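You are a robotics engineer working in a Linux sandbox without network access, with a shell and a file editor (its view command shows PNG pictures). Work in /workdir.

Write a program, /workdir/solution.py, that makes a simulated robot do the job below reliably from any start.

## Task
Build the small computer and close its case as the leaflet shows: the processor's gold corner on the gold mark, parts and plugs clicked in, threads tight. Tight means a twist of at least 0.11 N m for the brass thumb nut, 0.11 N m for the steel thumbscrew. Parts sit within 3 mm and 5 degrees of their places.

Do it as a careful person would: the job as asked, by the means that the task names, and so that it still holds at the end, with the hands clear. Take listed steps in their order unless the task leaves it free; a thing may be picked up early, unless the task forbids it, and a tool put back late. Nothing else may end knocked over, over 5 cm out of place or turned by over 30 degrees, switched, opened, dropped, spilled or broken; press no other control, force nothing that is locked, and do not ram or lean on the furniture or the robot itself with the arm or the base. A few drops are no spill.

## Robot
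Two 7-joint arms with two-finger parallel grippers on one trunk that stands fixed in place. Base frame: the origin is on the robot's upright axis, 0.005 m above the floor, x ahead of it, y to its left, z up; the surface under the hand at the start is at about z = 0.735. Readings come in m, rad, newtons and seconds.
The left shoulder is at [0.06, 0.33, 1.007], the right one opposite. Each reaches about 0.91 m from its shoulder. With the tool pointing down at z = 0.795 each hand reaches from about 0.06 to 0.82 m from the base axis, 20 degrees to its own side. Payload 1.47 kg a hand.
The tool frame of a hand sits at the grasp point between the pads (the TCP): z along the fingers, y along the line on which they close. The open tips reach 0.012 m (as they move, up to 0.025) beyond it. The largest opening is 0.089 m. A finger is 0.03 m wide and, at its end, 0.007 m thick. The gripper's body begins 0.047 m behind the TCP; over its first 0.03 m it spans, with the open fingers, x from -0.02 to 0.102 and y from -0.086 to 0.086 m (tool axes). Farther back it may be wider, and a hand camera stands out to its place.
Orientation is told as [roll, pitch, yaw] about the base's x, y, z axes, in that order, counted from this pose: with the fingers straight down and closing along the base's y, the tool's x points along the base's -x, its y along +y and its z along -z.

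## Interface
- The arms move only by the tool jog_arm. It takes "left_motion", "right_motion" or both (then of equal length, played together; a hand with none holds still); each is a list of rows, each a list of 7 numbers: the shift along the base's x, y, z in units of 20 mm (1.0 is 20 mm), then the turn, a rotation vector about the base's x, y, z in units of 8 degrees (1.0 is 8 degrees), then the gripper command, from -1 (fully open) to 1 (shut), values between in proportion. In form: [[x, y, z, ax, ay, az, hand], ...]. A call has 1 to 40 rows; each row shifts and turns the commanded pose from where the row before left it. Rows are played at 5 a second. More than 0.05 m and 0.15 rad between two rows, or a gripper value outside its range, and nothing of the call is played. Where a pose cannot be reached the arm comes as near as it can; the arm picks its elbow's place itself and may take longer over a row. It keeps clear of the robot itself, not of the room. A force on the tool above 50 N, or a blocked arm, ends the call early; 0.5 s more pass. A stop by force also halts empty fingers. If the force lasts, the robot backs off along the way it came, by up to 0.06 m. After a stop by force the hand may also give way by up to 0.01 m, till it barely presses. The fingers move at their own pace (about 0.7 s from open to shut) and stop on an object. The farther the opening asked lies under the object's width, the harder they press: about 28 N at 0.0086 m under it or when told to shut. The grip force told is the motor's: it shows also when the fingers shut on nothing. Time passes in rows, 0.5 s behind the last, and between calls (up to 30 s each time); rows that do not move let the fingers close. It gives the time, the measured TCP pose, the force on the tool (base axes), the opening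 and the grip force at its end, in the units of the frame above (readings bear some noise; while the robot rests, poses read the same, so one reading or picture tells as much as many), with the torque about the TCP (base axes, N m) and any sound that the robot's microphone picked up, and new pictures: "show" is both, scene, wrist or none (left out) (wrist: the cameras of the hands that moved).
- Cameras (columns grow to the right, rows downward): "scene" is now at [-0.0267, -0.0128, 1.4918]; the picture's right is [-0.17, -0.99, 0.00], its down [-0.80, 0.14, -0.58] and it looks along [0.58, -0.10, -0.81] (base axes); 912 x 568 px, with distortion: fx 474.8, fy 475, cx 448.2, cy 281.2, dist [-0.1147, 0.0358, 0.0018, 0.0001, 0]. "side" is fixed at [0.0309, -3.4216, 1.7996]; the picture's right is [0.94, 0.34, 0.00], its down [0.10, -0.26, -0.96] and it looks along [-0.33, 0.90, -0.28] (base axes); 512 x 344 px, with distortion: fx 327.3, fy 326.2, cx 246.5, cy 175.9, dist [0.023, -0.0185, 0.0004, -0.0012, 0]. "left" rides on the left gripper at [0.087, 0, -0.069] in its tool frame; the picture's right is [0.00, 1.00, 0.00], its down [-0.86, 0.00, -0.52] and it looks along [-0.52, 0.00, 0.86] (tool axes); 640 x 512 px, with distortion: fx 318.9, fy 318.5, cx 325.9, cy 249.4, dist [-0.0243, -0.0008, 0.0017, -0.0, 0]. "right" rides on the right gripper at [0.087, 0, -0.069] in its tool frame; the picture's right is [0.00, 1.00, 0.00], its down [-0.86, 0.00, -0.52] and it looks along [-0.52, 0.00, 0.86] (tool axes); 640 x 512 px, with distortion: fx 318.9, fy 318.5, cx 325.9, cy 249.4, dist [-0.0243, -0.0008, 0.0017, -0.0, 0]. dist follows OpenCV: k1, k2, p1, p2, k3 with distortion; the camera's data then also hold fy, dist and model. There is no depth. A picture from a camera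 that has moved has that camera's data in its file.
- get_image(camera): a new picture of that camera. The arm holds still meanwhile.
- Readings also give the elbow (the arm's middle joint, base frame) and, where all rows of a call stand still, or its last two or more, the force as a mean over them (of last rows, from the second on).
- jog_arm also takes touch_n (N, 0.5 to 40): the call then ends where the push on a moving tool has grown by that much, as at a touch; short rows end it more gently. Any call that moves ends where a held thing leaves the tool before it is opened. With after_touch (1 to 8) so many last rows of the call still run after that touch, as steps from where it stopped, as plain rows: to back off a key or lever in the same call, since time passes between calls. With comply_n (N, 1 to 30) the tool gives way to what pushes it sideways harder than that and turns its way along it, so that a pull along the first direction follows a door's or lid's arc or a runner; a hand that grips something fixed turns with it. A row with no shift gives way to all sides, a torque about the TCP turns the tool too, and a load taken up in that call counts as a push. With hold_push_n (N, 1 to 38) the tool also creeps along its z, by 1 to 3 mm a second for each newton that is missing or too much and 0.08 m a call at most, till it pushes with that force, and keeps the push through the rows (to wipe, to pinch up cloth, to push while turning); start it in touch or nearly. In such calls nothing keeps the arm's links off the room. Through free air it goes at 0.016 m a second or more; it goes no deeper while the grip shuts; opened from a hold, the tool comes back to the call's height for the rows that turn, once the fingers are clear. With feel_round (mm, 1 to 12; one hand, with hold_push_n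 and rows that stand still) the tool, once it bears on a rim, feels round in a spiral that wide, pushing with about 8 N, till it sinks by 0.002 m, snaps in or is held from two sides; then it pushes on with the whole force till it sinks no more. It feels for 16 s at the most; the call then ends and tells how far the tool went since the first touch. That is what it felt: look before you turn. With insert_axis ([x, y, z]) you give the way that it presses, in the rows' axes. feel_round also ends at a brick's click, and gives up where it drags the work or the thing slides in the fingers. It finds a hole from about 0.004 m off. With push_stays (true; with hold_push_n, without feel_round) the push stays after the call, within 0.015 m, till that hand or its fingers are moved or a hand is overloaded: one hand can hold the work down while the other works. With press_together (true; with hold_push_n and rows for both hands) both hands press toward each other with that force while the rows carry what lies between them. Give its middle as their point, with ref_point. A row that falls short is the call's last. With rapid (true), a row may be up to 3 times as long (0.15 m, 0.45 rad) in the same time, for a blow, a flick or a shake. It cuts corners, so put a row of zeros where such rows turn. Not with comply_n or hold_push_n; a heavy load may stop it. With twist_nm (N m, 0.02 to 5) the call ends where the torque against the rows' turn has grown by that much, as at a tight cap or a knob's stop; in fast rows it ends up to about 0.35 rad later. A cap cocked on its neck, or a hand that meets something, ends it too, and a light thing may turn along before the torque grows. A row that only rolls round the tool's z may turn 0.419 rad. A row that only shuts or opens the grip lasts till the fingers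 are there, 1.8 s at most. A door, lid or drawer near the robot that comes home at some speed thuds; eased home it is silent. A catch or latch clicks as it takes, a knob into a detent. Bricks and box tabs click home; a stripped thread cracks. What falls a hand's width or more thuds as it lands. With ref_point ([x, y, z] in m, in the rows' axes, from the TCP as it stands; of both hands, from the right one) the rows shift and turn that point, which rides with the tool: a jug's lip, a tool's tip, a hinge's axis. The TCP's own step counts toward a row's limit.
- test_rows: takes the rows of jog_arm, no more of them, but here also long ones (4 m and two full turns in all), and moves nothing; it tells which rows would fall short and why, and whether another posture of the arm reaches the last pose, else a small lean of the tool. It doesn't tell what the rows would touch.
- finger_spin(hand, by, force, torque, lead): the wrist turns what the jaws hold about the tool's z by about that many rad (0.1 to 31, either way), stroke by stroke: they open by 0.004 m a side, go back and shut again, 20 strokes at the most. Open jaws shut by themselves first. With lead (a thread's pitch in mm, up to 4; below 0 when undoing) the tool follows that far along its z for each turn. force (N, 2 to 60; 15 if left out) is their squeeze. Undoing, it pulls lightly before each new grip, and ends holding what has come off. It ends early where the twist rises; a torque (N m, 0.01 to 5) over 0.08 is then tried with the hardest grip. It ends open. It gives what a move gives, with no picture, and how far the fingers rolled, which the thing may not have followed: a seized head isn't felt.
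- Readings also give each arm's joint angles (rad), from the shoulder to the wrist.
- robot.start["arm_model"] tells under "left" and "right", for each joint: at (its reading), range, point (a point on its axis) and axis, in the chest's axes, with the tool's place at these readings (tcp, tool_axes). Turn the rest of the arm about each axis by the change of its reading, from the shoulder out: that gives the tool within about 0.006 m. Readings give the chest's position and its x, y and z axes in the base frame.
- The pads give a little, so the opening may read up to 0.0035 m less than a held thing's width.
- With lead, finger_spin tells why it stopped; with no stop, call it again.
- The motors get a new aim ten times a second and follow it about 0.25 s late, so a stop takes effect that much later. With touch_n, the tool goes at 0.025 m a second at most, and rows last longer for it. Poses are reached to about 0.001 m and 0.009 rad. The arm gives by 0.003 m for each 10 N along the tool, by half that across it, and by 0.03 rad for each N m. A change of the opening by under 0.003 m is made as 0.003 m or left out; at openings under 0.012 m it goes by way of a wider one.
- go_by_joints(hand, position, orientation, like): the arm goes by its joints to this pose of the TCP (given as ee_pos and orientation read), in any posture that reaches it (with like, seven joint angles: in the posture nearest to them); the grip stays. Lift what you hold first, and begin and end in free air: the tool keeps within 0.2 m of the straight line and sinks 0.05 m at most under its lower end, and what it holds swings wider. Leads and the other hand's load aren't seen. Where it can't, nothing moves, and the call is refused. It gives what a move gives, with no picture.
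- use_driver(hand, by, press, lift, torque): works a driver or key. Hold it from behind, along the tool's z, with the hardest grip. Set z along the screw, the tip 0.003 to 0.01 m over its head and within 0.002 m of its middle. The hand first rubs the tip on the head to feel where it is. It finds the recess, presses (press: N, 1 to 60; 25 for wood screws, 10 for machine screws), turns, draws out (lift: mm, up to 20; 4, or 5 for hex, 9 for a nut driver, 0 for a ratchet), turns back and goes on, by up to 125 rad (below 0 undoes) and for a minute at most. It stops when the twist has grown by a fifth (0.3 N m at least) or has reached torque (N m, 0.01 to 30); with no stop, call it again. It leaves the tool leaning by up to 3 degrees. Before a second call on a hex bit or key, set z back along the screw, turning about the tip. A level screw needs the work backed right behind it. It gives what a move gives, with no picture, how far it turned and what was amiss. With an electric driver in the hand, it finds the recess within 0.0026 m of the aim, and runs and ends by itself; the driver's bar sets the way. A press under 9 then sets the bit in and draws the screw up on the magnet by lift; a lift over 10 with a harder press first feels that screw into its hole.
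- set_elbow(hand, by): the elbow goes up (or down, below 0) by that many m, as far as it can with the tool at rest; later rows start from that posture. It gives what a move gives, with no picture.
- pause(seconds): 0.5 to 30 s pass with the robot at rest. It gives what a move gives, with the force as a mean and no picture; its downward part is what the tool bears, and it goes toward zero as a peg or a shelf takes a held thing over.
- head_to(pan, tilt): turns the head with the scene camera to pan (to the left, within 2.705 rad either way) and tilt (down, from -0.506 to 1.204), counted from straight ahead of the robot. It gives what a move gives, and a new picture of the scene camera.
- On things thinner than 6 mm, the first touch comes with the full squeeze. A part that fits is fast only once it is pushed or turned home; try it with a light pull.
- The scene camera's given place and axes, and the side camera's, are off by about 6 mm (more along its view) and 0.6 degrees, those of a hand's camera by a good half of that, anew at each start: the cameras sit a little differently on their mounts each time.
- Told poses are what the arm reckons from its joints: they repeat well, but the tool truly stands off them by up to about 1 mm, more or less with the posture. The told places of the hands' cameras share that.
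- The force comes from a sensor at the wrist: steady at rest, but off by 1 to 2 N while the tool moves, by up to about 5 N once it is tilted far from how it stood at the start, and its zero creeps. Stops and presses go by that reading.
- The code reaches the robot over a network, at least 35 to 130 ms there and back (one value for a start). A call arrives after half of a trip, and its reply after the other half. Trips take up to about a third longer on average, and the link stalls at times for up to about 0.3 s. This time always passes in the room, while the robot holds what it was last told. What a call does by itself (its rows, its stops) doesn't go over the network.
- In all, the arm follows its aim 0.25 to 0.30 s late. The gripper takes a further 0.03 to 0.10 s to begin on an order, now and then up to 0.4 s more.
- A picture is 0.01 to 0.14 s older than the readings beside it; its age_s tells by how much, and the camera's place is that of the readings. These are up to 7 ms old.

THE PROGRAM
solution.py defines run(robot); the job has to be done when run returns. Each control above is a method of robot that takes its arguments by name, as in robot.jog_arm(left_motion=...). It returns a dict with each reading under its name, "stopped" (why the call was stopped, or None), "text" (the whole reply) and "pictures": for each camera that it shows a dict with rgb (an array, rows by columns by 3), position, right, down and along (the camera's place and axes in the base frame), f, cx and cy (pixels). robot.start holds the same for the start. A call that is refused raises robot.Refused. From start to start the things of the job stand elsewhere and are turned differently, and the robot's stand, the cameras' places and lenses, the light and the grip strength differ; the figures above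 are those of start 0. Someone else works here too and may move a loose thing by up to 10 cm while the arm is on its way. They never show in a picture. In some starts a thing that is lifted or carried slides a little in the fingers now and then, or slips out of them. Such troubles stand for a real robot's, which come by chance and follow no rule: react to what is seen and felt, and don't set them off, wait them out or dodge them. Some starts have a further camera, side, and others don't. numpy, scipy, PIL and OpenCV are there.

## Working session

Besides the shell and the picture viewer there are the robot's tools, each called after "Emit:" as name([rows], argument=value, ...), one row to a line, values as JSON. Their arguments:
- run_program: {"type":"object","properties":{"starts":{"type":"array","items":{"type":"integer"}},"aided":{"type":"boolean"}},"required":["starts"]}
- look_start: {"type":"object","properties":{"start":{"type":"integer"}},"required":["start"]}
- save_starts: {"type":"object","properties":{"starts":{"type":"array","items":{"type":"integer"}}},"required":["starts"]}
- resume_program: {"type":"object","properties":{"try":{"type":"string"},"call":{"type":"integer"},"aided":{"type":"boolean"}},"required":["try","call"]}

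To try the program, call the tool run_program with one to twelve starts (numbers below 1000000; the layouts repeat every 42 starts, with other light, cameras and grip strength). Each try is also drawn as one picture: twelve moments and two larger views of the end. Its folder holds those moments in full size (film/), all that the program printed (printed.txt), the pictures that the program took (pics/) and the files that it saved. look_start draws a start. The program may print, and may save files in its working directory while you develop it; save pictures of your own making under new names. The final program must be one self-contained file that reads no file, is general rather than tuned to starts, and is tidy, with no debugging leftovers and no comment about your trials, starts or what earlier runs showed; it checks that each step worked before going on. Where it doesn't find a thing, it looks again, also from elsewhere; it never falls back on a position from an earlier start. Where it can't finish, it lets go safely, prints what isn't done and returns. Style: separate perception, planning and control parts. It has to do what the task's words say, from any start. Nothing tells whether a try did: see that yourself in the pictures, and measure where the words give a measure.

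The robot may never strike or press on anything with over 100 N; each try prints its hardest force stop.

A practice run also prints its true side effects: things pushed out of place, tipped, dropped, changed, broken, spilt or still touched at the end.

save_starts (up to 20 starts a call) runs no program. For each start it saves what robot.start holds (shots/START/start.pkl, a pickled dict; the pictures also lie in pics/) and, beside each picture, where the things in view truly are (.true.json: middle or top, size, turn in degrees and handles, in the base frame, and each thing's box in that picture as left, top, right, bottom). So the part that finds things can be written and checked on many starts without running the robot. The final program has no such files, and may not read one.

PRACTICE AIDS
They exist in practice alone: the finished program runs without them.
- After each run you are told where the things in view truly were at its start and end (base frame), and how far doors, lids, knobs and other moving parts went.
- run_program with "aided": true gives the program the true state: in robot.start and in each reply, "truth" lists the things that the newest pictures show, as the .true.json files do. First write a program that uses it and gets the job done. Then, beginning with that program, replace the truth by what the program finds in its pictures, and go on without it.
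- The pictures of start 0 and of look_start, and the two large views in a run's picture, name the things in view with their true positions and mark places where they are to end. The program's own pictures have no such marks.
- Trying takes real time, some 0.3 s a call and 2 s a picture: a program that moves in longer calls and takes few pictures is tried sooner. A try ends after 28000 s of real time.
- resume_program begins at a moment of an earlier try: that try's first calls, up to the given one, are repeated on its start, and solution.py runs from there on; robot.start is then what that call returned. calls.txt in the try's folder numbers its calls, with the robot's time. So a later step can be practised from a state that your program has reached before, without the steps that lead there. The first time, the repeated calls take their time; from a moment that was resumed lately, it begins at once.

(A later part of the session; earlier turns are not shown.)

Emit:
run_program(starts=[54,55,56,57,58,59,60,61,62,63,64,65], aided=true)

```text
start 54: the program ran to its end; ended at 3574 s after 2061 calls; force stops 0; side effects: none; picture: runs/023_start54/film.png
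truly, at the start (base frame, m): black case hood middle [0.492, -0.406, 0.81], turned -5.0 degrees; square processor middle [0.395, 0.131, 0.752], turned -99.0 degrees; low fan cooler middle [0.428, 0.25, 0.754], turned 68.0 degrees; blue memory module middle [0.674, 0.451, 0.756], turned -81.0 degrees; blue memory module middle [0.68, 0.414, 0.756], turned -81.0 degrees; green network card middle [0.689, 0.366, 0.777], turned -81.0 degrees; red sound card middle [0.696, 0.32, 0.777], turned -81.0 degrees; solid-state disk middle [0.504, 0.435, 0.789], turned -97.0 degrees; solid-state disk middle [0.464, 0.44, 0.789], turned -97.0 degrees; solid-state disk middle [0.425, 0.446, 0.789], turned -97.0 degrees; clock cell middle [0.386, 0.075, 0.748], turned -99.0 degrees; brass thumb nut middle [0.494, -0.241, 0.741], turned 97.0 degrees; brass thumb nut middle [0.338, -0.199, 0.741], turned 55.0 degrees; orange heat sink middle [0.561, 0.241, 0.744], turned -124.0 degrees; white case fan middle [0.658, 0.224, 0.746], turned 106.0 degrees; black power plug middle [0.583, -0.167, 0.785], turned 81.0 degrees
truly, at the end (base frame, m): black case hood middle [0.553, -0.013, 0.816], turned -99.0 degrees; low fan cooler middle [0.556, 0.038, 0.781], turned -99.0 degrees; green network card middle [0.634, 0.117, 0.788], turned -99.0 degrees; red sound card middle [0.627, 0.077, 0.788], turned -99.0 degrees; white case fan middle [0.653, -0.004, 0.814], turned -99.0 degrees; steel thumbscrew middle [0.665, 0.047, 0.86], turned 160.0 degrees; steel thumbscrew middle [0.641, -0.107, 0.86], turned 47.0 degrees; disk holder middle [0.464, 0.44, 0.749], turned -97.0 degrees

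start 55: the program ran to its end; ended at 3539 s after 1945 calls; force stops 0; side effects: mini cell on the floor; picture: runs/023_start55/film.png
truly, at the start (base frame, m): black case hood middle [0.553, -0.321, 0.823], turned -79.0 degrees; square processor middle [0.332, 0.189, 0.766], turned -79.0 degrees; low fan cooler middle [0.319, 0.298, 0.767], turned -40.0 degrees; blue memory module middle [0.509, 0.559, 0.769], turned -77.0 degrees; blue memory module middle [0.517, 0.522, 0.769], turned -77.0 degrees; green network card middle [0.53, 0.474, 0.79], turned -77.0 degrees; red sound card middle [0.541, 0.43, 0.79], turned -77.0 degrees; solid-state disk middle [0.381, 0.469, 0.802], turned -87.0 degrees; solid-state disk middle [0.342, 0.467, 0.802], turned -87.0 degrees; solid-state disk middle [0.302, 0.465, 0.802], turned -87.0 degrees; clock cell middle [0.343, 0.133, 0.761], turned -79.0 degrees; brass thumb nut middle [0.357, -0.19, 0.755], turned 167.0 degrees; brass thumb nut middle [0.38, -0.116, 0.755], turned -92.0 degrees; orange heat sink middle [0.662, 0.301, 0.757], turned 140.0 degrees; white case fan middle [0.451, 0.302, 0.76], turned -2.0 degrees; black power plug middle [0.61, -0.069, 0.799], turned 102.0 degrees
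truly, at the end (base frame, m): black case hood middle [0.525, 0.062, 0.829], turned -78.0 degrees; low fan cooler middle [0.51, 0.111, 0.794], turned -78.0 degrees; red sound card middle [0.561, 0.174, 0.802], turned -78.0 degrees; white case fan middle [0.615, 0.108, 0.828], turned -78.0 degrees; steel thumbscrew middle [0.641, 0.008, 0.874], turned -59.0 degrees; disk holder middle [0.342, 0.467, 0.762], turned -88.0 degrees; card holder middle [0.526, 0.488, 0.761], turned -78.0 degrees
FAILED clock cell Failed('the fingers missed it')

start 56: the program ran to its end; ended at 4145 s after 2316 calls; force stops 1, the hardest at 50 N; side effects: none; picture: runs/023_start56/film.png
truly, at the start (base frame, m): black case hood middle [0.536, -0.454, 0.821], turned 163.0 degrees; square processor middle [0.451, 0.088, 0.763], turned -104.0 degrees; low fan cooler middle [0.524, 0.24, 0.765], turned -99.0 degrees; blue memory module middle [0.812, 0.373, 0.767], turned -95.0 degrees; blue memory module middle [0.809, 0.335, 0.767], turned -95.0 degrees; green network card middle [0.807, 0.286, 0.788], turned -95.0 degrees; red sound card middle [0.803, 0.24, 0.788], turned -95.0 degrees; solid-state disk middle [0.646, 0.341, 0.8], turned -91.0 degrees; solid-state disk middle [0.606, 0.342, 0.8], turned -91.0 degrees; solid-state disk middle [0.566, 0.342, 0.8], turned -91.0 degrees; clock cell middle [0.437, 0.033, 0.759], turned -104.0 degrees; brass thumb nut middle [0.6, 0.207, 0.752], turned 135.0 degrees; brass thumb nut middle [0.351, -0.279, 0.752], turned 152.0 degrees; orange heat sink middle [0.548, 0.467, 0.755], turned 26.0 degrees; white case fan middle [0.687, 0.149, 0.757], turned -35.0 degrees; black power plug middle [0.613,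 -0.225, 0.797], turned 76.0 degrees
truly, at the end (base frame, m): black case hood middle [0.596, -0.071, 0.827], turned -105.0 degrees; low fan cooler middle [0.524, 0.24, 0.765], turned -98.0 degrees; blue memory module middle [0.585, -0.092, 0.778], turned -105.0 degrees; green network card middle [0.689, 0.052, 0.799], turned -105.0 degrees; red sound card middle [0.679, 0.013, 0.799], turned -104.0 degrees; white case fan middle [0.697, -0.07, 0.825], turned -104.0 degrees; steel thumbscrew middle [0.675, -0.171, 0.872], turned -169.0 degrees; steel thumbscrew middle [0.714, -0.02, 0.872], turned -55.0 degrees; disk holder middle [0.605, 0.342, 0.76], turned -91.0 degrees
FAILED cooler Failed('the cooler was not found')

start 57: the program ran to its end; ended at 3943 s after 2280 calls; force stops 0; side effects: mini nut on the floor; picture: runs/023_start57/film.png
truly, at the start (base frame, m): black case hood middle [0.613, -0.439, 0.813], turned -22.0 degrees; square processor middle [0.378, 0.053, 0.755], turned -80.0 degrees; low fan cooler middle [0.417, 0.287, 0.757], turned -82.0 degrees; blue memory module middle [0.563, 0.403, 0.759], turned -79.0 degrees; blue memory module middle [0.57, 0.366, 0.759], turned -79.0 degrees; green network card middle [0.58, 0.318, 0.78], turned -80.0 degrees; red sound card middle [0.588, 0.273, 0.78], turned -80.0 degrees; solid-state disk middle [0.387, 0.422, 0.792], turned -63.0 degrees; solid-state disk middle [0.351, 0.404, 0.792], turned -63.0 degrees; solid-state disk middle [0.316, 0.386, 0.792], turned -63.0 degrees; clock cell middle [0.387, -0.003, 0.75], turned -80.0 degrees; brass thumb nut middle [0.456, -0.114, 0.744], turned 1.0 degrees; brass thumb nut middle [0.647, 0.205, 0.744],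 turned -141.0 degrees; orange heat sink middle [0.432, 0.186, 0.747], turned -5.0 degrees; white case fan middle [0.484, 0.47, 0.749], turned -7.0 degrees; black power plug middle [0.653, -0.166, 0.788], turned 100.0 degrees
truly, at the end (base frame, m): black case hood middle [0.573, -0.032, 0.819], turned -80.0 degrees; green network card middle [0.608, 0.118, 0.791], turned -80.0 degrees; red sound card middle [0.614, 0.079, 0.791], turned -80.0 degrees; solid-state disk middle [0.561, -0.161, 0.799], turned 100.0 degrees; white case fan middle [0.665, 0.011, 0.817], turned -80.0 degrees; steel thumbscrew middle [0.66, 0.063, 0.863], turned -170.0 degrees; disk holder middle [0.351, 0.404, 0.752], turned -63.0 degrees
FAILED front thumb nut Failed('the fingers met something')

start 58: the program ran to its end; ended at 3851 s after 2122 calls; force stops 0; side effects: mini screw on the floor; picture: runs/023_start58/film.png
truly, at the start (base frame, m): black case hood middle [0.561, -0.414, 0.812], turned -109.0 degrees; square processor middle [0.337, 0.128, 0.754], turned -98.0 degrees; low fan cooler middle [0.398, 0.274, 0.756], turned -13.0 degrees; blue memory module middle [0.566, 0.44, 0.758], turned -96.0 degrees; blue memory module middle [0.562, 0.402, 0.758], turned -96.0 degrees; green network card middle [0.558, 0.353, 0.779], turned -96.0 degrees; red sound card middle [0.553, 0.308, 0.779], turned -96.0 degrees; solid-state disk middle [0.426, 0.427, 0.791], turned -100.0 degrees; solid-state disk middle [0.386, 0.434, 0.791], turned -100.0 degrees; solid-state disk middle [0.347, 0.441, 0.791], turned -100.0 degrees; clock cell middle [0.33, 0.072, 0.75], turned -98.0 degrees; brass thumb nut middle [0.551, 0.234, 0.743], turned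 -153.0 degrees; orange heat sink middle [0.659, 0.195, 0.746], turned -142.0 degrees; white case fan middle [0.465, 0.216, 0.766], turned -90.0 degrees; black power plug middle [0.526, -0.166, 0.787], turned 82.0 degrees; red data plug middle [0.476, -0.159, 0.786], turned 136.0 degrees
truly, at the end (base frame, m): black case hood middle [0.492, -0.013, 0.818], turned -98.0 degrees; low fan cooler middle [0.493, 0.038, 0.783], turned -97.0 degrees; red sound card middle [0.564, 0.079, 0.79], turned -97.0 degrees; steel thumbscrew middle [0.582, -0.105, 0.862], turned -110.0 degrees; disk holder middle [0.386, 0.434, 0.751], turned -100.0 degrees; card holder middle [0.557, 0.367, 0.749], turned -96.0 degrees
FAILED left thumbscrew Failed('the fingers have no room to take the left thumbscrew')

start 59: the program ran to its end; ended at 3342 s after 1785 calls; force stops 0; side effects: none; picture: runs/023_start59/film.png
truly, at the start (base frame, m): black case hood middle [0.43, -0.405, 0.811], turned -77.0 degrees; square processor middle [0.272, 0.099, 0.753], turned -88.0 degrees; low fan cooler middle [0.369, 0.239, 0.755], turned -177.0 degrees; blue memory module middle [0.49, 0.432, 0.757], turned -90.0 degrees; blue memory module middle [0.49, 0.394, 0.757], turned -90.0 degrees; green network card middle [0.491, 0.345, 0.778], turned -91.0 degrees; red sound card middle [0.491, 0.299, 0.778], turned -91.0 degrees; solid-state disk middle [0.37, 0.414, 0.79], turned -94.0 degrees; solid-state disk middle [0.33, 0.417, 0.79], turned -94.0 degrees; solid-state disk middle [0.29, 0.419, 0.79], turned -94.0 degrees; clock cell middle [0.274, 0.042, 0.749], turned -88.0 degrees; brass thumb nut middle [0.29, 0.225, 0.742], turned 61.0 degrees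; brass thumb nut middle [0.249, -0.053, 0.743], turned -7.0 degrees; orange heat sink middle [0.293, 0.325, 0.745], turned 142.0 degrees; white case fan middle [0.606, 0.287, 0.747], turned -64.0 degrees; black power plug middle [0.513, -0.157, 0.786], turned 92.0 degrees
truly, at the end (base frame, m): black case hood middle [0.426, -0.016, 0.817], turned -89.0 degrees; green network card middle [0.485, 0.126, 0.789], turned -90.0 degrees; red sound card middle [0.485, 0.087, 0.789], turned -89.0 degrees; steel thumbscrew middle [0.529, -0.093, 0.861], turned -44.0 degrees; steel thumbscrew middle [0.528, 0.063, 0.861], turned 160.0 degrees; disk holder middle [0.33, 0.417, 0.75], turned -95.0 degrees; card holder middle [0.489, 0.361, 0.748], turned -90.0 degrees
FAILED power plug Failed('the power plug was not found')

start 60: the program ran to its end; ended at 2802 s after 1591 calls; force stops 0; side effects: none; picture: runs/023_start60/film.png
truly, at the start (base frame, m): black case hood middle [0.383, -0.519, 0.808], turned 79.0 degrees; square processor middle [0.376, 0.067, 0.751], turned -99.0 degrees; low fan cooler middle [0.452, 0.24, 0.752], turned -99.0 degrees; blue memory module middle [0.628, 0.384, 0.754], turned -97.0 degrees; blue memory module middle [0.623, 0.346, 0.754], turned -97.0 degrees; green network card middle [0.619, 0.297, 0.775], turned -97.0 degrees; red sound card middle [0.613, 0.252, 0.775], turned -97.0 degrees; solid-state disk middle [0.493, 0.35, 0.787], turned -93.0 degrees; solid-state disk middle [0.453, 0.353, 0.787], turned -93.0 degrees; solid-state disk middle [0.413, 0.355, 0.787], turned -93.0 degrees; clock cell middle [0.367, 0.01, 0.746], turned -99.0 degrees; brass thumb nut middle [0.407, 0.123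, 0.739], turned -46.0 degrees; brass thumb nut middle [0.346, 0.122, 0.739], turned -121.0 degrees; orange heat sink middle [0.421, 0.177, 0.742], turned -78.0 degrees; white case fan middle [0.609, 0.163, 0.745], turned 26.0 degrees; black power plug middle [0.567, -0.229, 0.784], turned 81.0 degrees
truly, at the end (base frame, m): black case hood middle [0.536, -0.077, 0.814], turned -99.0 degrees; low fan cooler middle [0.538, -0.025, 0.779], turned -99.0 degrees; green network card middle [0.616, 0.055, 0.786], turned -99.0 degrees; red sound card middle [0.61, 0.016, 0.786], turned -98.0 degrees; white case fan middle [0.636, -0.065, 0.812], turned -99.0 degrees; steel thumbscrew middle [0.625, -0.169, 0.859], turned 133.0 degrees; steel thumbscrew middle [0.648, -0.014, 0.859], turned -151.0 degrees; disk holder middle [0.453, 0.353, 0.747], turned -93.0 degrees

start 61: the program ran to its end; ended at 4300 s after 2447 calls; force stops 1, the hardest at 50 N; side effects: mini nut is still touched; picture: runs/023_start61/film.png
truly, at the start (base frame, m): black case hood middle [0.374, -0.446, 0.806], turned -90.0 degrees; square processor middle [0.277, 0.055, 0.749], turned -91.0 degrees; low fan cooler middle [0.259, 0.184, 0.75], turned 10.0 degrees; blue memory module middle [0.566, 0.367, 0.752], turned -93.0 degrees; blue memory module middle [0.564, 0.329, 0.752], turned -93.0 degrees; green network card middle [0.563, 0.28, 0.773], turned -93.0 degrees; red sound card middle [0.56, 0.234, 0.773], turned -93.0 degrees; solid-state disk middle [0.426, 0.351, 0.785], turned -96.0 degrees; solid-state disk middle [0.386, 0.355, 0.785], turned -96.0 degrees; solid-state disk middle [0.347, 0.359, 0.785], turned -96.0 degrees; clock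 cell middle [0.276, -0.002, 0.744], turned -91.0 degrees; brass thumb nut middle [0.208, 0.02, 0.737], turned 121.0 degrees; brass thumb nut middle [0.537, -0.329, 0.737], turned 0.0 degrees; orange heat sink middle [0.314, 0.445, 0.74], turned -88.0 degrees; white case fan middle [0.385, 0.205, 0.743], turned 14.0 degrees; black power plug middle [0.494, -0.207, 0.782], turned 90.0 degrees
truly, at the end (base frame, m): black case hood middle [0.409, -0.061, 0.812], turned -91.0 degrees; low fan cooler middle [0.404, -0.01, 0.777], turned 89.0 degrees; green network card middle [0.47, 0.079, 0.784], turned -91.0 degrees; red sound card middle [0.469, 0.039, 0.784], turned -91.0 degrees; brass thumb nut middle [0.124, -0.018, 0.747], turned -112.0 degrees; white case fan middle [0.506, -0.037, 0.81], turned -91.0 degrees; steel thumbscrew middle [0.509, -0.141, 0.857], turned 26.0 degrees; steel thumbscrew middle [0.511, 0.015, 0.857], turned 79.0 degrees; disk holder middle [0.386, 0.355, 0.745], turned -95.0 degrees; card holder middle [0.562, 0.296, 0.744], turned -93.0 degrees
FAILED rear thumb nut Failed('the fingers have no room to take the rear thumb nut')

start 62: the program ran to its end; ended at 3221 s after 1845 calls; force stops 0; side effects: none; picture: runs/023_start62/film.png
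truly, at the start (base frame, m): black case hood middle [0.556, -0.423, 0.811], turned 172.0 degrees; square processor middle [0.326, 0.063, 0.754], turned -87.0 degrees; low fan cooler middle [0.34, 0.255, 0.755], turned -114.0 degrees; blue memory module middle [0.504, 0.399, 0.757], turned -73.0 degrees; blue memory module middle [0.515, 0.363, 0.757], turned -73.0 degrees; green network card middle [0.531, 0.316, 0.778], turned -73.0 degrees; red sound card middle [0.544, 0.272, 0.778], turned -73.0 degrees; solid-state disk middle [0.394, 0.372, 0.79], turned -87.0 degrees; solid-state disk middle [0.354, 0.37, 0.79], turned -87.0 degrees; solid-state disk middle [0.314, 0.368, 0.79], turned -87.0 degrees; clock cell middle [0.329, 0.006, 0.749], turned -87.0 degrees; brass thumb nut middle [0.319, -0.29, 0.742], turned -49.0 degrees; brass thumb nut middle [0.297, -0.03, 0.744], turned -79.0 degrees; orange heat sink middle [0.654, 0.189, 0.745], turned -157.0 degrees; white case fan middle [0.311, 0.15, 0.748], turned 22.0 degrees; black power plug middle [0.573, -0.187, 0.787], turned 93.0 degrees
truly, at the end (base frame, m): black case hood middle [0.51, -0.045, 0.817], turned -87.0 degrees; low fan cooler middle [0.503, 0.007, 0.782], turned -87.0 degrees; green network card middle [0.562, 0.101, 0.789], turned -87.0 degrees; red sound card middle [0.565, 0.061, 0.789], turned -87.0 degrees; white case fan middle [0.607, -0.013, 0.815], turned -87.0 degrees; steel thumbscrew middle [0.616, -0.117, 0.862], turned -146.0 degrees; steel thumbscrew middle [0.608, 0.039, 0.862], turned 112.0 degrees; disk holder middle [0.353, 0.37, 0.75], turned -87.0 degrees; card holder middle [0.524, 0.332, 0.749], turned -73.0 degrees

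start 63: the program ran to its end; ended at 3857 s after 2109 calls; force stops 0; side effects: none; picture: runs/023_start63/film.png
truly, at the start (base frame, m): black case hood middle [0.712, -0.374, 0.822], turned -65.0 degrees; square processor middle [0.39, 0.08, 0.764], turned -78.0 degrees; low fan cooler middle [0.447, 0.289, 0.766], turned -177.0 degrees; blue memory module middle [0.546, 0.464, 0.768], turned -68.0 degrees; blue memory module middle [0.561, 0.428, 0.768], turned -68.0 degrees; green network card middle [0.58, 0.384, 0.789], turned -68.0 degrees; red sound card middle [0.598, 0.341, 0.789], turned -68.0 degrees; solid-state disk middle [0.424, 0.452, 0.801], turned -89.0 degrees; solid-state disk middle [0.384, 0.452, 0.801], turned -89.0 degrees; solid-state disk middle [0.344, 0.451, 0.801], turned -89.0 degrees; clock cell middle [0.402, 0.024, 0.76], turned -78.0 degrees; brass thumb nut middle [0.403, -0.142, 0.753], turned 4.0 degrees; brass thumb nut middle [0.439, 0.011, 0.754], turned 39.0 degrees; orange heat sink middle [0.701, 0.21, 0.756], turned 142.0 degrees; white case fan middle [0.359, 0.182, 0.758], turned 49.0 degrees; black power plug middle [0.675, -0.127, 0.797], turned 102.0 degrees
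truly, at the end (base frame, m): black case hood middle [0.589, 0.004, 0.828], turned -78.0 degrees; low fan cooler middle [0.574, 0.053, 0.793], turned -78.0 degrees; green network card middle [0.617, 0.155, 0.8], turned -77.0 degrees; red sound card middle [0.626, 0.116, 0.8], turned -77.0 degrees; white case fan middle [0.68, 0.05, 0.826], turned -78.0 degrees; steel thumbscrew middle [0.672, 0.102, 0.872], turned 161.0 degrees; steel thumbscrew middle [0.706, -0.05, 0.872], turned -95.0 degrees; disk holder middle [0.384, 0.452, 0.761], turned -87.0 degrees; card holder middle [0.572, 0.399, 0.759], turned -67.0 degrees
FAILED clock cell Failed('it could not be told where the clock cell lies')

start 64: the program ran to its end; ended at 3740 s after 2176 calls; force stops 0; side effects: none; picture: runs/023_start64/film.png
truly, at the start (base frame, m): black case hood middle [0.471, -0.513, 0.818], turned -99.0 degrees; square processor middle [0.394, 0.015, 0.76], turned -103.0 degrees; low fan cooler middle [0.465, 0.264, 0.761], turned -67.0 degrees; blue memory module middle [0.714, 0.355, 0.763], turned -126.0 degrees; blue memory module middle [0.692, 0.324, 0.763], turned -126.0 degrees; green network card middle [0.664, 0.284, 0.784], turned -126.0 degrees; red sound card middle [0.637, 0.247, 0.784], turned -126.0 degrees; solid-state disk middle [0.531, 0.396, 0.796], turned -92.0 degrees; solid-state disk middle [0.491, 0.397, 0.796], turned -92.0 degrees; solid-state disk middle [0.451, 0.398, 0.796], turned -92.0 degrees; clock cell middle [0.382, -0.041, 0.755], turned -103.0 degrees; brass thumb nut middle [0.387, 0.098, 0.749], turned -180.0 degrees; brass thumb nut middle [0.32, -0.04, 0.749], turned -140.0 degrees; orange heat sink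 middle [0.543, 0.181, 0.751], turned 78.0 degrees; white case fan middle [0.632, 0.143, 0.771], turned -115.0 degrees; black power plug middle [0.557, -0.24, 0.793], turned 77.0 degrees
truly, at the end (base frame, m): black case hood middle [0.535, -0.085, 0.824], turned -102.0 degrees; low fan cooler middle [0.541, -0.034, 0.788], turned -102.0 degrees; green network card middle [0.52, 0.245, 0.753], turned 174.0 degrees; red sound card middle [0.615, 0.001, 0.796], turned -102.0 degrees; clock cell middle [0.292, -0.353, 0.743], turned -122.0 degrees; orange heat sink middle [0.502, 0.053, 0.769], turned 79.0 degrees; steel thumbscrew middle [0.651, -0.032, 0.868], turned -121.0 degrees; steel thumbscrew middle [0.617, -0.184, 0.868], turned -109.0 degrees; disk holder middle [0.49, 0.397, 0.756], turned -92.0 degrees
FAILED clock cell Failed('it slipped out of the fingers')
FAILED network card Failed('the network card was not found')

start 65: the program ran to its end; ended at 3269 s after 1842 calls; force stops 0; side effects: none; picture: runs/023_start65/film.png
truly, at the start (base frame, m): black case hood middle [0.536, -0.355, 0.814], turned 28.0 degrees; square processor middle [0.3, 0.129, 0.756], turned -87.0 degrees; low fan cooler middle [0.299, 0.314, 0.757], turned -81.0 degrees; blue memory module middle [0.49, 0.482, 0.759], turned -88.0 degrees; blue memory module middle [0.491, 0.444, 0.759], turned -88.0 degrees; green network card middle [0.494, 0.395, 0.78], turned -88.0 degrees; red sound card middle [0.496, 0.349, 0.78], turned -88.0 degrees; solid-state disk middle [0.363, 0.423, 0.792], turned -109.0 degrees; solid-state disk middle [0.325, 0.436, 0.792], turned -109.0 degrees; solid-state disk middle [0.287, 0.449, 0.792],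 turned -109.0 degrees; clock cell middle [0.303, 0.072, 0.751], turned -87.0 degrees; brass thumb nut middle [0.271, -0.017, 0.745], turned 180.0 degrees; brass thumb nut middle [0.338, -0.022, 0.746], turned 164.0 degrees; orange heat sink middle [0.318, 0.221, 0.747], turned 76.0 degrees; white case fan middle [0.629, 0.294, 0.75], turned -129.0 degrees; black power plug middle [0.546, -0.123, 0.789], turned 93.0 degrees
truly, at the end (base frame, m): black case hood middle [0.485, 0.021, 0.82], turned -87.0 degrees; low fan cooler middle [0.477, 0.072, 0.784], turned 93.0 degrees; green network card middle [0.537, 0.165, 0.792], turned -87.0 degrees; red sound card middle [0.539, 0.125, 0.792], turned -88.0 degrees; solid-state disk middle [0.396, -0.108, 0.8], turned -87.0 degrees; solid-state disk middle [0.426, -0.107, 0.8], turned -88.0 degrees; solid-state disk middle [0.456, -0.106, 0.8], turned 93.0 degrees; white case fan middle [0.581, 0.051, 0.818], turned -88.0 degrees; steel thumbscrew middle [0.583, 0.103, 0.864], turned 4.0 degrees; steel thumbscrew middle [0.59, -0.053, 0.864], turned 137.0 degrees; disk holder middle [0.325, 0.436, 0.752], turned -109.0 degrees; card holder middle [0.491, 0.415, 0.751], turned -87.0 degrees
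```

```bash
cd /workdir; ls; ls runs | tail -15; wc -l src/*.py; df -h . | tail -1
```

```text
build.sh
dev
known
log.txt
old
pics
runs
shots
solution.py
src
start0
022_start51
022_start52
022_start53
023_start54
023_start55
023_start56
023_start57
023_start58
023_start59
023_start60
023_start61
023_start62
023_start63
023_start64
023_start65
   116 src/a_geometry.py
   153 src/b_solids.py
    34 src/c0_gripper.py
   110 src/c1_shapes.py
   160 src/c2_parts.py
   212 src/d_vision.py
   166 src/e_detect.py
    86 src/ee_trace.py
   272 src/f_scene.py
    90 src/k_kinematics.py
   134 src/m_paths.py
   346 src/n_grasps.py
   158 src/r_hand.py
   627 src/s_skills.py
    28 src/t_job.py
  2692 total
/dev/vda        252G   25G   57G  31% /
```

```bash
cd /workdir; OMP_NUM_THREADS=1 python dev/ev.py 023 56 59 63 2>&1 | cut -c1-220 | head -120
```

```text
56 processor @101 aside t aside t ho SLIP@275 t ho aside t ho seat
56 cooler @411 c NOT_FOUND@434 c NOT_FOUND@458 c NOT_FOUND@478 c NOT_FOUND@500 c NOT_FOUND@539 c NOT_FOUND@570 c NOT_FOUND@602 c NOT_FOUND@636 ***
56 sound card @1254 D t ho seat
56 network card @1366 seat NOT_CLICK@1434 seat
56 rear disk @1722 seat D t seat
56 front disk @1886 seat D t seat
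56 hood @2049 SLIP@2066 STOPPED@2068 t D seat
56 right thumbscrew @2327 MISS@2346 c ho seat THREAD@2450 ho seat NOT_GO_IN@2511 seat NOT_GO_IN@2541 seat NOT_GO_IN@2569 aside t ho seat
59 processor @97 aside t seat
59 clock cell @598 seat D t ho seat
59 case fan @1084 ho D t ho seat
59 power plug @1275 SLIP@1286 NO_ROOM@1287 c NO_ROOM@1299 c NO_ROOM@1309 c nudge NO_ROOM@1376 c nudge NO_ROOM@1446 c draw nudge NO_ROOM@1534 c NOT_FOUND@1586 ***
59 middle disk @1666 D t seat
59 hood @1809 D seat
63 front thumb nut @371 D t ho seat
63 clock cell @589 seat SLIP@618 t c t MISS@788 t c NOT_FOUND@845 t c NOT_FOUND@886 t c NO_ROOM@920 t MISS@955 t c nudge NO_ROOM@1021 t NOT_BE_TOLD@1145 ***
63 heat sink @1162 D t ho seat
63 rear disk @1745 D t seat
63 middle disk @1837 SLIP@1854 t D t ho seat
63 left thumbscrew @2062 MISS@2082 c ho seat
```

```bash
cd /workdir; cat src/f_scene.py
```

```text
BENCH_HEIGHT = 0.738
BENCH_BY_CASE = shift_mm(-242, 645)
LEAST_MERIT, SURE_MERIT = 0.25, 0.42


class Scene:
    """Where the things are, as far as the pictures have shown."""

    def __init__(self, parts):
        self.case, self.bench, self.leaflet, self.tray = (Thing(*named) for named in (
            ("case", CASE), ("bench", BENCH), ("leaflet", LEAFLET), ("tray", TRAY)))
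        self.card_rack, self.disk_rack = Thing("card holder", CARD_RACK), Thing("disk holder", DISK_RACK)
        self.parts, self.hood = parts, next(part for part in parts if part.shape is HOOD)
        self.things = [self.case, self.bench, self.leaflet, self.tray, self.card_rack, self.disk_rack, *parts]

    @property
    def level(self):
        return self.case.T[2, 3]

    def scenery(self, *without):
        return Shape.join([FLOOR] + [thing.placed for thing in self.things if thing.T is not None and thing not in without])

    def held_by(self, thing):
        return [part for part in self.parts if part.home and part.home[0] == thing.name]

    def holder_of(self, part):
        return next((thing for thing in self.things if part in self.held_by(thing)), None)

    def loose_parts(self):
        return [part for part in self.parts if part.T is not None and not part.home and part is not self.hood]

    def is_behind_case(self, part):
        x, y, _ = apply(inverse(self.case.T) @ part.T, part.middle)
        return x > 0.118 and abs(y) < 0.2

    def nearest_place(self, part):
        """Of the poses in the case that seat a part, the one nearest to how it stands."""
        return min((part.seat @ twin for twin in part.twins), key=lambda place: gap(self.case.T @ place, part.T)[1])

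    def is_in_place(self, part, distance=0.002, angle=3 * DEG):
        return np.all(np.less(gap(self.case.T @ self.nearest_place(part), part.T), (distance + part.size / 100, angle)))

    def laden(self, thing):
        """The shape of a thing with the parts that it holds, and the scenery round them."""
        held = self.held_by(thing)
        return Shape.join([thing.shape, *(part.shape.at(part.home[1]) for part in held)]), self.scenery(thing, *held)

    def move(self, thing, T):
        """Gives a thing a new pose, or none; the parts that it holds go with it."""
        thing.T = T
        for part in self.held_by(thing):
            part.T = None if T is None else T @ part.home[1]

    def obstacles(self, *without):
        """Coarse boxes for the arms to keep off; until the case is found, room for any layout."""
        if self.case.T is None:
            walls = [WALLS[:1].at(flat_pose(x, 0.5, 0.7, yaw * DEG)) for x, yaw in ((0.1, 16), (0.65, -16))]
            return Shape.join([TRUNK, *walls, Shape.of(box((150, 2000), 3000, (0, 900), GREY), box((720, 2000), 3000, (0, 1010), GREY))])
        boxes = [TRUNK, WALLS.at(self.bench.T), CASE_BULK.at(self.case.T)]
        if self.hood.T is None or self.disk_rack.T is None:
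            boxes.append(BENCH.at(self.bench.T @ shift(z=0.16)))
        return Shape.join(boxes + [thing.bulk.at(thing.T) for thing in self.things[1:] if thing.T is not None and thing not in without
                                   and (thing.T[2, 3] < self.level + 0.06 or thing is self.hood)])

    def finger_obstacles(self, part, graze):
        """All that the fingers must keep off when they handle a part, less the depth by which they may graze it."""
        shape = Shape.join([self.scenery(part, self.bench), Shape.join([BENCH, WALLS]).at(self.bench.T @ shift_mm(z=-1))])
        shape.half -= graze
        return shape

    def find_case(self, views):
        """Finds the case roughly; the bench and the leaflet get a first place beside it."""
        ground = Shape.of(box(9000, 9000, (700, 725), BENCH_BLUE))
        T = sweep(CASE, shift(0.57, 0, BENCH_HEIGHT), 0.22, 30, views, ground)[1]
        fit = fit_shape(CASE, T, freedom(T, (7, 7, 9), (0.3, 0.3, 2)), clearest_views(views, CASE.at(T), ground, 1), ground, 5, 2)
        log("find_case", round(fit.support, 2), fit.count, pp(fit.T))  #DEV
        if fit.support > 0.4 and fit.count > 500:
            self.case.T = flat_pose(*fit.T[:3, 3], yaw_of(fit.T))
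            self.bench.T, self.leaflet.T = self.case.T @ BENCH_BY_CASE, self.case.T @ shift(0.18, 0.33)
        return self.case.T is not None

    def calibrate(self, views, shifts, turns):
        """Fits the case in each view, then solves for its pose and for the errors of the cameras' mounts."""
        mounts = list({id(view.mount): view.mount for view in views}.values())
        ground = FLOOR.at(shift(z=self.level))
        ground.colour = BENCH.colour
        fits = [fit_shape(CASE, self.case.T, freedom(self.case.T, shifts, turns), [view], ground, 5, 2) for view in views]
        usable = [(view, fit) for view, fit in zip(views, fits) if fit.count > 300 and fit.support > 0.4]
        arm_error = np.diag(np.repeat((0.35 * MM, 0.04 * DEG), 3) ** 2)
        weights = [np.linalg.cholesky(np.linalg.inv(9 * fit.covariance + arm_error)).T for _, fit in usable]

        def residuals(unknown):
            case, errors = twisted(self.case.T, unknown[:6]), unknown[6:].reshape(-1, 6)
            mount_of = {id(mount): twisted(np.eye(4), error) for mount, error in zip(mounts, errors)}
            apart = [case[2, :2] / (0.03 * DEG), (errors / np.repeat((8 * MM, 0.5 * DEG), 3)).ravel()]
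            for (view, fit), weight in zip(usable, weights):
                seen = view.told @ mount_of[id(view.mount)] @ inverse(view.T) @ fit.T
                apart.append(weight @ twist_between(case, seen))
                if view.touch is not None:
                    apart.append((apply(inverse(seen), view.touch)[2:] - BOARD_TOP * MM) / (0.1 * MM))
            return np.concatenate(apart)

        solution = least_squares(residuals, np.zeros(6 + 6 * len(mounts)), loss="soft_l1", x_scale=MM)
        log("calibrate", len(usable), np.array([f.support for f in fits]), "touch", np.array([apply(inverse(f.T), v.touch)[2] * 1e3 - 16 for v, f in usable if v.touch is not None]), "rms", np.sqrt(np.mean(solution.fun ** 2)).round(2), solution.x * 1e3)  #DEV
        change = twisted(self.case.T, solution.x[:6]) @ inverse(self.case.T)
        for thing in self.things:
            thing.T = None if thing.T is None else change @ thing.T
        for mount, error in zip(mounts, solution.x[6:].reshape(-1, 6)):
            mount[:] = twisted(np.eye(4), error)
        return all(sum(view.mount is mount for view, _ in usable) >= 4 for mount in mounts)

    def fit(self, thing, guess, free, views, tries=1, trace=None):
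        shape, scenery = self.laden(thing)
        views = clearest_views(views, shape.at(guess), scenery)
        fit = fit_shape(shape, guess, free, views, scenery, min(1.6 + 35 * thing.size, 6), tries)
        fit.colour = colour_agreement(shape.at(fit.T), views, scenery)
        fit.presence = trace.presence(fit.T) if trace else 0
        fit.doubts = sum(gap(T, fit.T)[0] < 0.006 for T in thing.misses) + 5 * (scenery.distance(apply(fit.T, thing.middle)) < -MM)
        return fit

    def anchor(self, views):
        """For each view, the correction that puts the case in its place: the arm's error. Follows the case if it has slid."""
        def fit_each():
            shape = Shape.join([CASE, HOOD.at(self.hood.home[1])]) if self.hood.seated else CASE
            scenery = self.scenery(self.case, self.hood.seated and self.hood)
            fits = [fit_shape(shape, self.case.T, freedom(self.case.T, 1.3, 0.18), [view], scenery, 5) for view in views]
            log("    anchor", *("%.2f %d %s" % (fit.support, fit.count, tw(self.case.T, fit.T)) for fit in fits))  #DEV
            return fits, max(fits, key=lambda fit: fit.count)

        fits, widest = fit_each()
        if widest.count > 150 and widest.support < 0.4:
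            found = self.search(self.case, [self.case.T], 0.11, 30, views)
            if found.support > widest.support + 0.08:
                self.move(self.case, flat_pose(*found.T[:2, 3], self.level, yaw_of(found.T)))
                fits, widest = fit_each()
        good = [fit.count > 80 and fit.support > 0.3 for fit in fits]
        drift = sum(twist_between(self.case.T, fit.T) * usable for fit, usable in zip(fits, good)) / 4
        self.move(self.case, twisted(self.case.T, drift * (1, 1, 0, 0, 0, 1)))
        return [self.case.T @ inverse(fit.T) if usable else np.eye(4) for fit, usable in zip(fits, good)]

    def follow(self, thing, views, shifts, turns, frame=None, further=4):
        """Fits a thing near where it is thought to be, or further off if it is not there; tells its support, or 0 if it is not seen."""
        frame = shift(*apply(thing.T, thing.middle)) if frame is None else frame
        free = freedom(thing.T, shifts, turns, frame)
        near, far = self.fit(thing, thing.T, free, views), self.fit(thing, thing.T, (free.T * further).T, views, 3)
        fit = max(near, far, key=lambda fit: fit.support * np.sqrt(max(near.count, far.count))
                  - 0.17 * np.linalg.norm(twist_between(thing.T, fit.T) @ np.linalg.pinv(free)))
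        log("    follow", thing.name, "near %.2f far %.2f c %.2f n %d" % (near.support, far.support, fit.colour, fit.count), "moved", tw(frame, fit.T @ inverse(thing.T) @ frame))  #DEV
        note_fit(self, thing, fit, views)  #DEV
        seen = (fit.support - 0.18) * np.sqrt(fit.count) > 1.2 and (fit.colour > 0.1 or fit.support > 0.45)
        if seen:
            self.move(thing, fit.T)
        return fit.support * seen

    def is_perched(self, thing, T):
        """Whether a loose thing would lie on or lean against something other than the bench."""
        return thing.shape.at(T).corners()[:, 2].min() > self.level + 0.003 or thing.slant(T, thing.rests) > 10 * DEG

    def follow_resting(self, part, views):
        """Fits a part that rests on something, after the holder that it stands in; tells its support."""
        holder = self.holder_of(part)
        if holder not in (None, self.case) and not self.follow(holder, views, (1, 1, 0), (0, 0, 0.4)):
            return 0
        height, tilt = (0.7, 0.8) if not holder and self.is_perched(part, part.T) else (0.3, 0.1)
        return self.follow(part, views, (1.5, 1.5, height), (tilt, tilt, 0.05 / part.size), further=(4, 4, 1, 1, 1, 4))

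    def settle(self, part, views):
        """Lets a loose part tilt or rise, if that fits the views clearly better."""
        frame = shift(*apply(part.T, part.middle))
        level, free = (self.fit(part, part.T, freedom(part.T, *play, frame), views, 3)
                       for play in (((2, 2, 0.1), (0, 0, 3)), (2, (4, 4, 3))))
        log("    settle", part.name, "%.2f %.2f" % (level.support, free.support), tw(part.T, level.T), tw(part.T, free.T))  #DEV
        part.T = free.T if free.support > level.support + 0.08 else level.T

    def orient(self, part, views, bias=0):
        """Tells by its markings which way round a part lies whose outline does not show that."""
        if part.shape in MARKINGS and (part.strayed or part.shape is not MEMORY):
            (ways, marks), scenery = MARKINGS[part.shape], self.scenery(part)
            views = clearest_views(views, part.placed, scenery, 12 if part.shape is FAN else 4)
            scores = [sum(marks(part.T @ way, view, scenery) for view in views) + bias * (way is ways[0]) for way in ways]
            log("    orient", part.name, np.array(scores))  #DEV
            best = ways[np.argmax(scores)]
            part.T, part.home = part.T @ best, part.home and (part.home[0], part.home[1] @ best)

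    def search(self, thing, guesses, reach, leeway, views, trace=None):
        """The best fit of a thing that rests near one of the guesses."""
        shape, scenery = self.laden(thing)
        found = sorted((sweep(shape, T, reach, leeway, views, scenery, trace) for T in guesses), key=lambda hit: -hit[0])
        log("  swept", [((apply(T, thing.middle)[:2] * 1e3).astype(int).tolist(), round(s, 2)) for s, T in found[:4]])  #DEV
        fits, play = [Fit(None)], 1.2 + 8 * thing.size
        for score, T in found[:8 if trace else 3 + len(found) // 12]:
            if score > 0.6 * found[0][0]:
                height, tilt = (4, 7) if self.is_perched(thing, T) else (0.1, 0)
                free = freedom(T, (play, play, height), (tilt, tilt, 1.5 + 0.1 / thing.size), shift(*apply(T, thing.middle)))
                fits += [self.fit(thing, T @ way, free, views, 1, trace) for way in turns(1 + (thing is self.hood))]
        fits.sort(key=lambda fit: -fit.merit)
        log("search", thing.name, *("(%.2f s%.2f c%.2f p%.2f n%d %s)" % (f.merit, f.support, f.colour, f.presence, f.count, (apply(f.T, thing.middle) * 1e3).round()) for f in fits[:3] if f.T is not None))  #DEV
        return fits[0]

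    def find_near(self, thing, guesses, leeway, views):
        """Finds a large thing within some 14 cm of a guess, by a finer search if need be; tells whether it was found."""
        fit = self.search(thing, guesses, 0.14, leeway, views)
        if fit.support < 0.35:
            tiles = [shift(x, y) @ T for T in guesses for x, y in itertools.product((-0.085, 0, 0.085), repeat=2)]
            fit = max(fit, self.search(thing, tiles, 0.045, leeway, views), key=lambda fit: fit.support)
        if fit.support > 0.22:
            self.move(thing, fit.T)
        return fit.support > 0.22

    def find_fixtures(self, views):
        """Finds the bench, the leaflet, the hood and the holders, with the parts that stand in them."""
        self.move(self.case, self.case.T)
        self.bench.T, self.leaflet.T = self.case.T @ BENCH_BY_CASE, None
        self.bench.T = fit_shape(BENCH, self.bench.T, freedom(self.bench.T, (8, 8, 0), (0, 0, 0.3), self.case.T), views,
                                 Shape.join([self.scenery(self.bench), TRUNK]), 12).T
        return all([self.find_near(thing, [self.case.T @ shift(x, y) for x in xs], leeway, views) for thing, xs, y, leeway in (
            (self.hood, (-0.08, 0.04, 0.16), -0.43, 90), (self.leaflet, (0.22,), 0.33, 15), (self.tray, (-0.17,), 0.11, 15),
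            (self.disk_rack, (-0.1,), 0.42, 60), (self.card_rack, (0.08,), 0.37, 45))])

    def bench_spots(self, part, views):
        """The places on the bench that have a part's colours."""
        hiding = Shape.join([TRUNK, self.scenery(part, self.bench)[1:]])
        height = part.shape.at(part.rests[0]).centre[:, 2].max()
        grid = apply(self.bench.T, np.dstack(np.broadcast_arrays(*np.ogrid[0:0.6:0.003, -1.24:-0.01:0.003], height)))
        return colour_spots(part.shape, np.median(part.bounds.half), grid, views, hiding, 10 if part.pitch else 6) - height * Z

    def fit_at_home(self, part, views, trace):
        """The fit of a part in its holder, which is looked for first."""
        holder = self.holder_of(part)
        if not holder or holder is not self.case and not self.find_near(holder, [holder.T], 90, views):
            return Fit(None)
        T = holder.T @ part.home[1]
        fit = self.fit(part, T, freedom(T, 1.5, 1.5), views, 2, trace)
        log("  at home", part.name, "s%.2f c%.2f p%.2f n%d" % (fit.support, fit.colour, fit.presence, fit.count), tw(T, fit.T))  #DEV
        fit.support += -0.1 if holder is self.case else 0.1
        return fit

    def find(self, part, views, trace=None):
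        """Finds a part in its holder, where its trace is, or else lying or leaning on the bench; tells the merit of the best fit."""
        def enter(fit, merit):
            ranked.append((merit, fit))
            ranked.sort(key=lambda entry: -entry[0])

        def weigh(guesses, odds=1.0):
            fit = self.search(part, guesses, 0.008 if trace else 0.8 * min(part.size, 0.025), 180, views, trace)
            enter(fit, odds * fit.merit)

        ranked, at_home = [], self.fit_at_home(part, views, trace)
        enter(at_home, 1.1 * at_home.merit + 0.04)
        for T in part.misses[-1:]:
            unmoved = self.fit(part, T, freedom(T, 2, 3), views, 3, trace)
            enter(unmoved, 0.8 * unmoved.merit)
        if trace:
            weigh(trace.flat_poses())
            weigh(trace.tipped_poses(), 0.88)
        else:
            places = self.bench_spots(part, views)
            for count, rest in enumerate(part.rests):
                if count < 2 or ranked[0][0] < SURE_MERIT + 0.08:
                    weigh([shift(*place) @ rest for place in places])
            for _, fit in ranked[:3]:
                if fit.merit > 0.6 * LEAST_MERIT and ranked[0][0] < SURE_MERIT:
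                    foot = shift(*apply(fit.T, part.middle)[:2], part.shape.at(fit.T).corners()[:, 2].min())
                    weigh([foot @ T for T in part.leanings()], 0.88)
        best = ranked[0][1]
        if best.merit > LEAST_MERIT:
            part.T, part.astray = best.T, best.merit < SURE_MERIT
            if best is not at_home:
                part.home, part.strayed = None, True
                self.settle(part, views)
            self.orient(part, views)
        return best.merit
```

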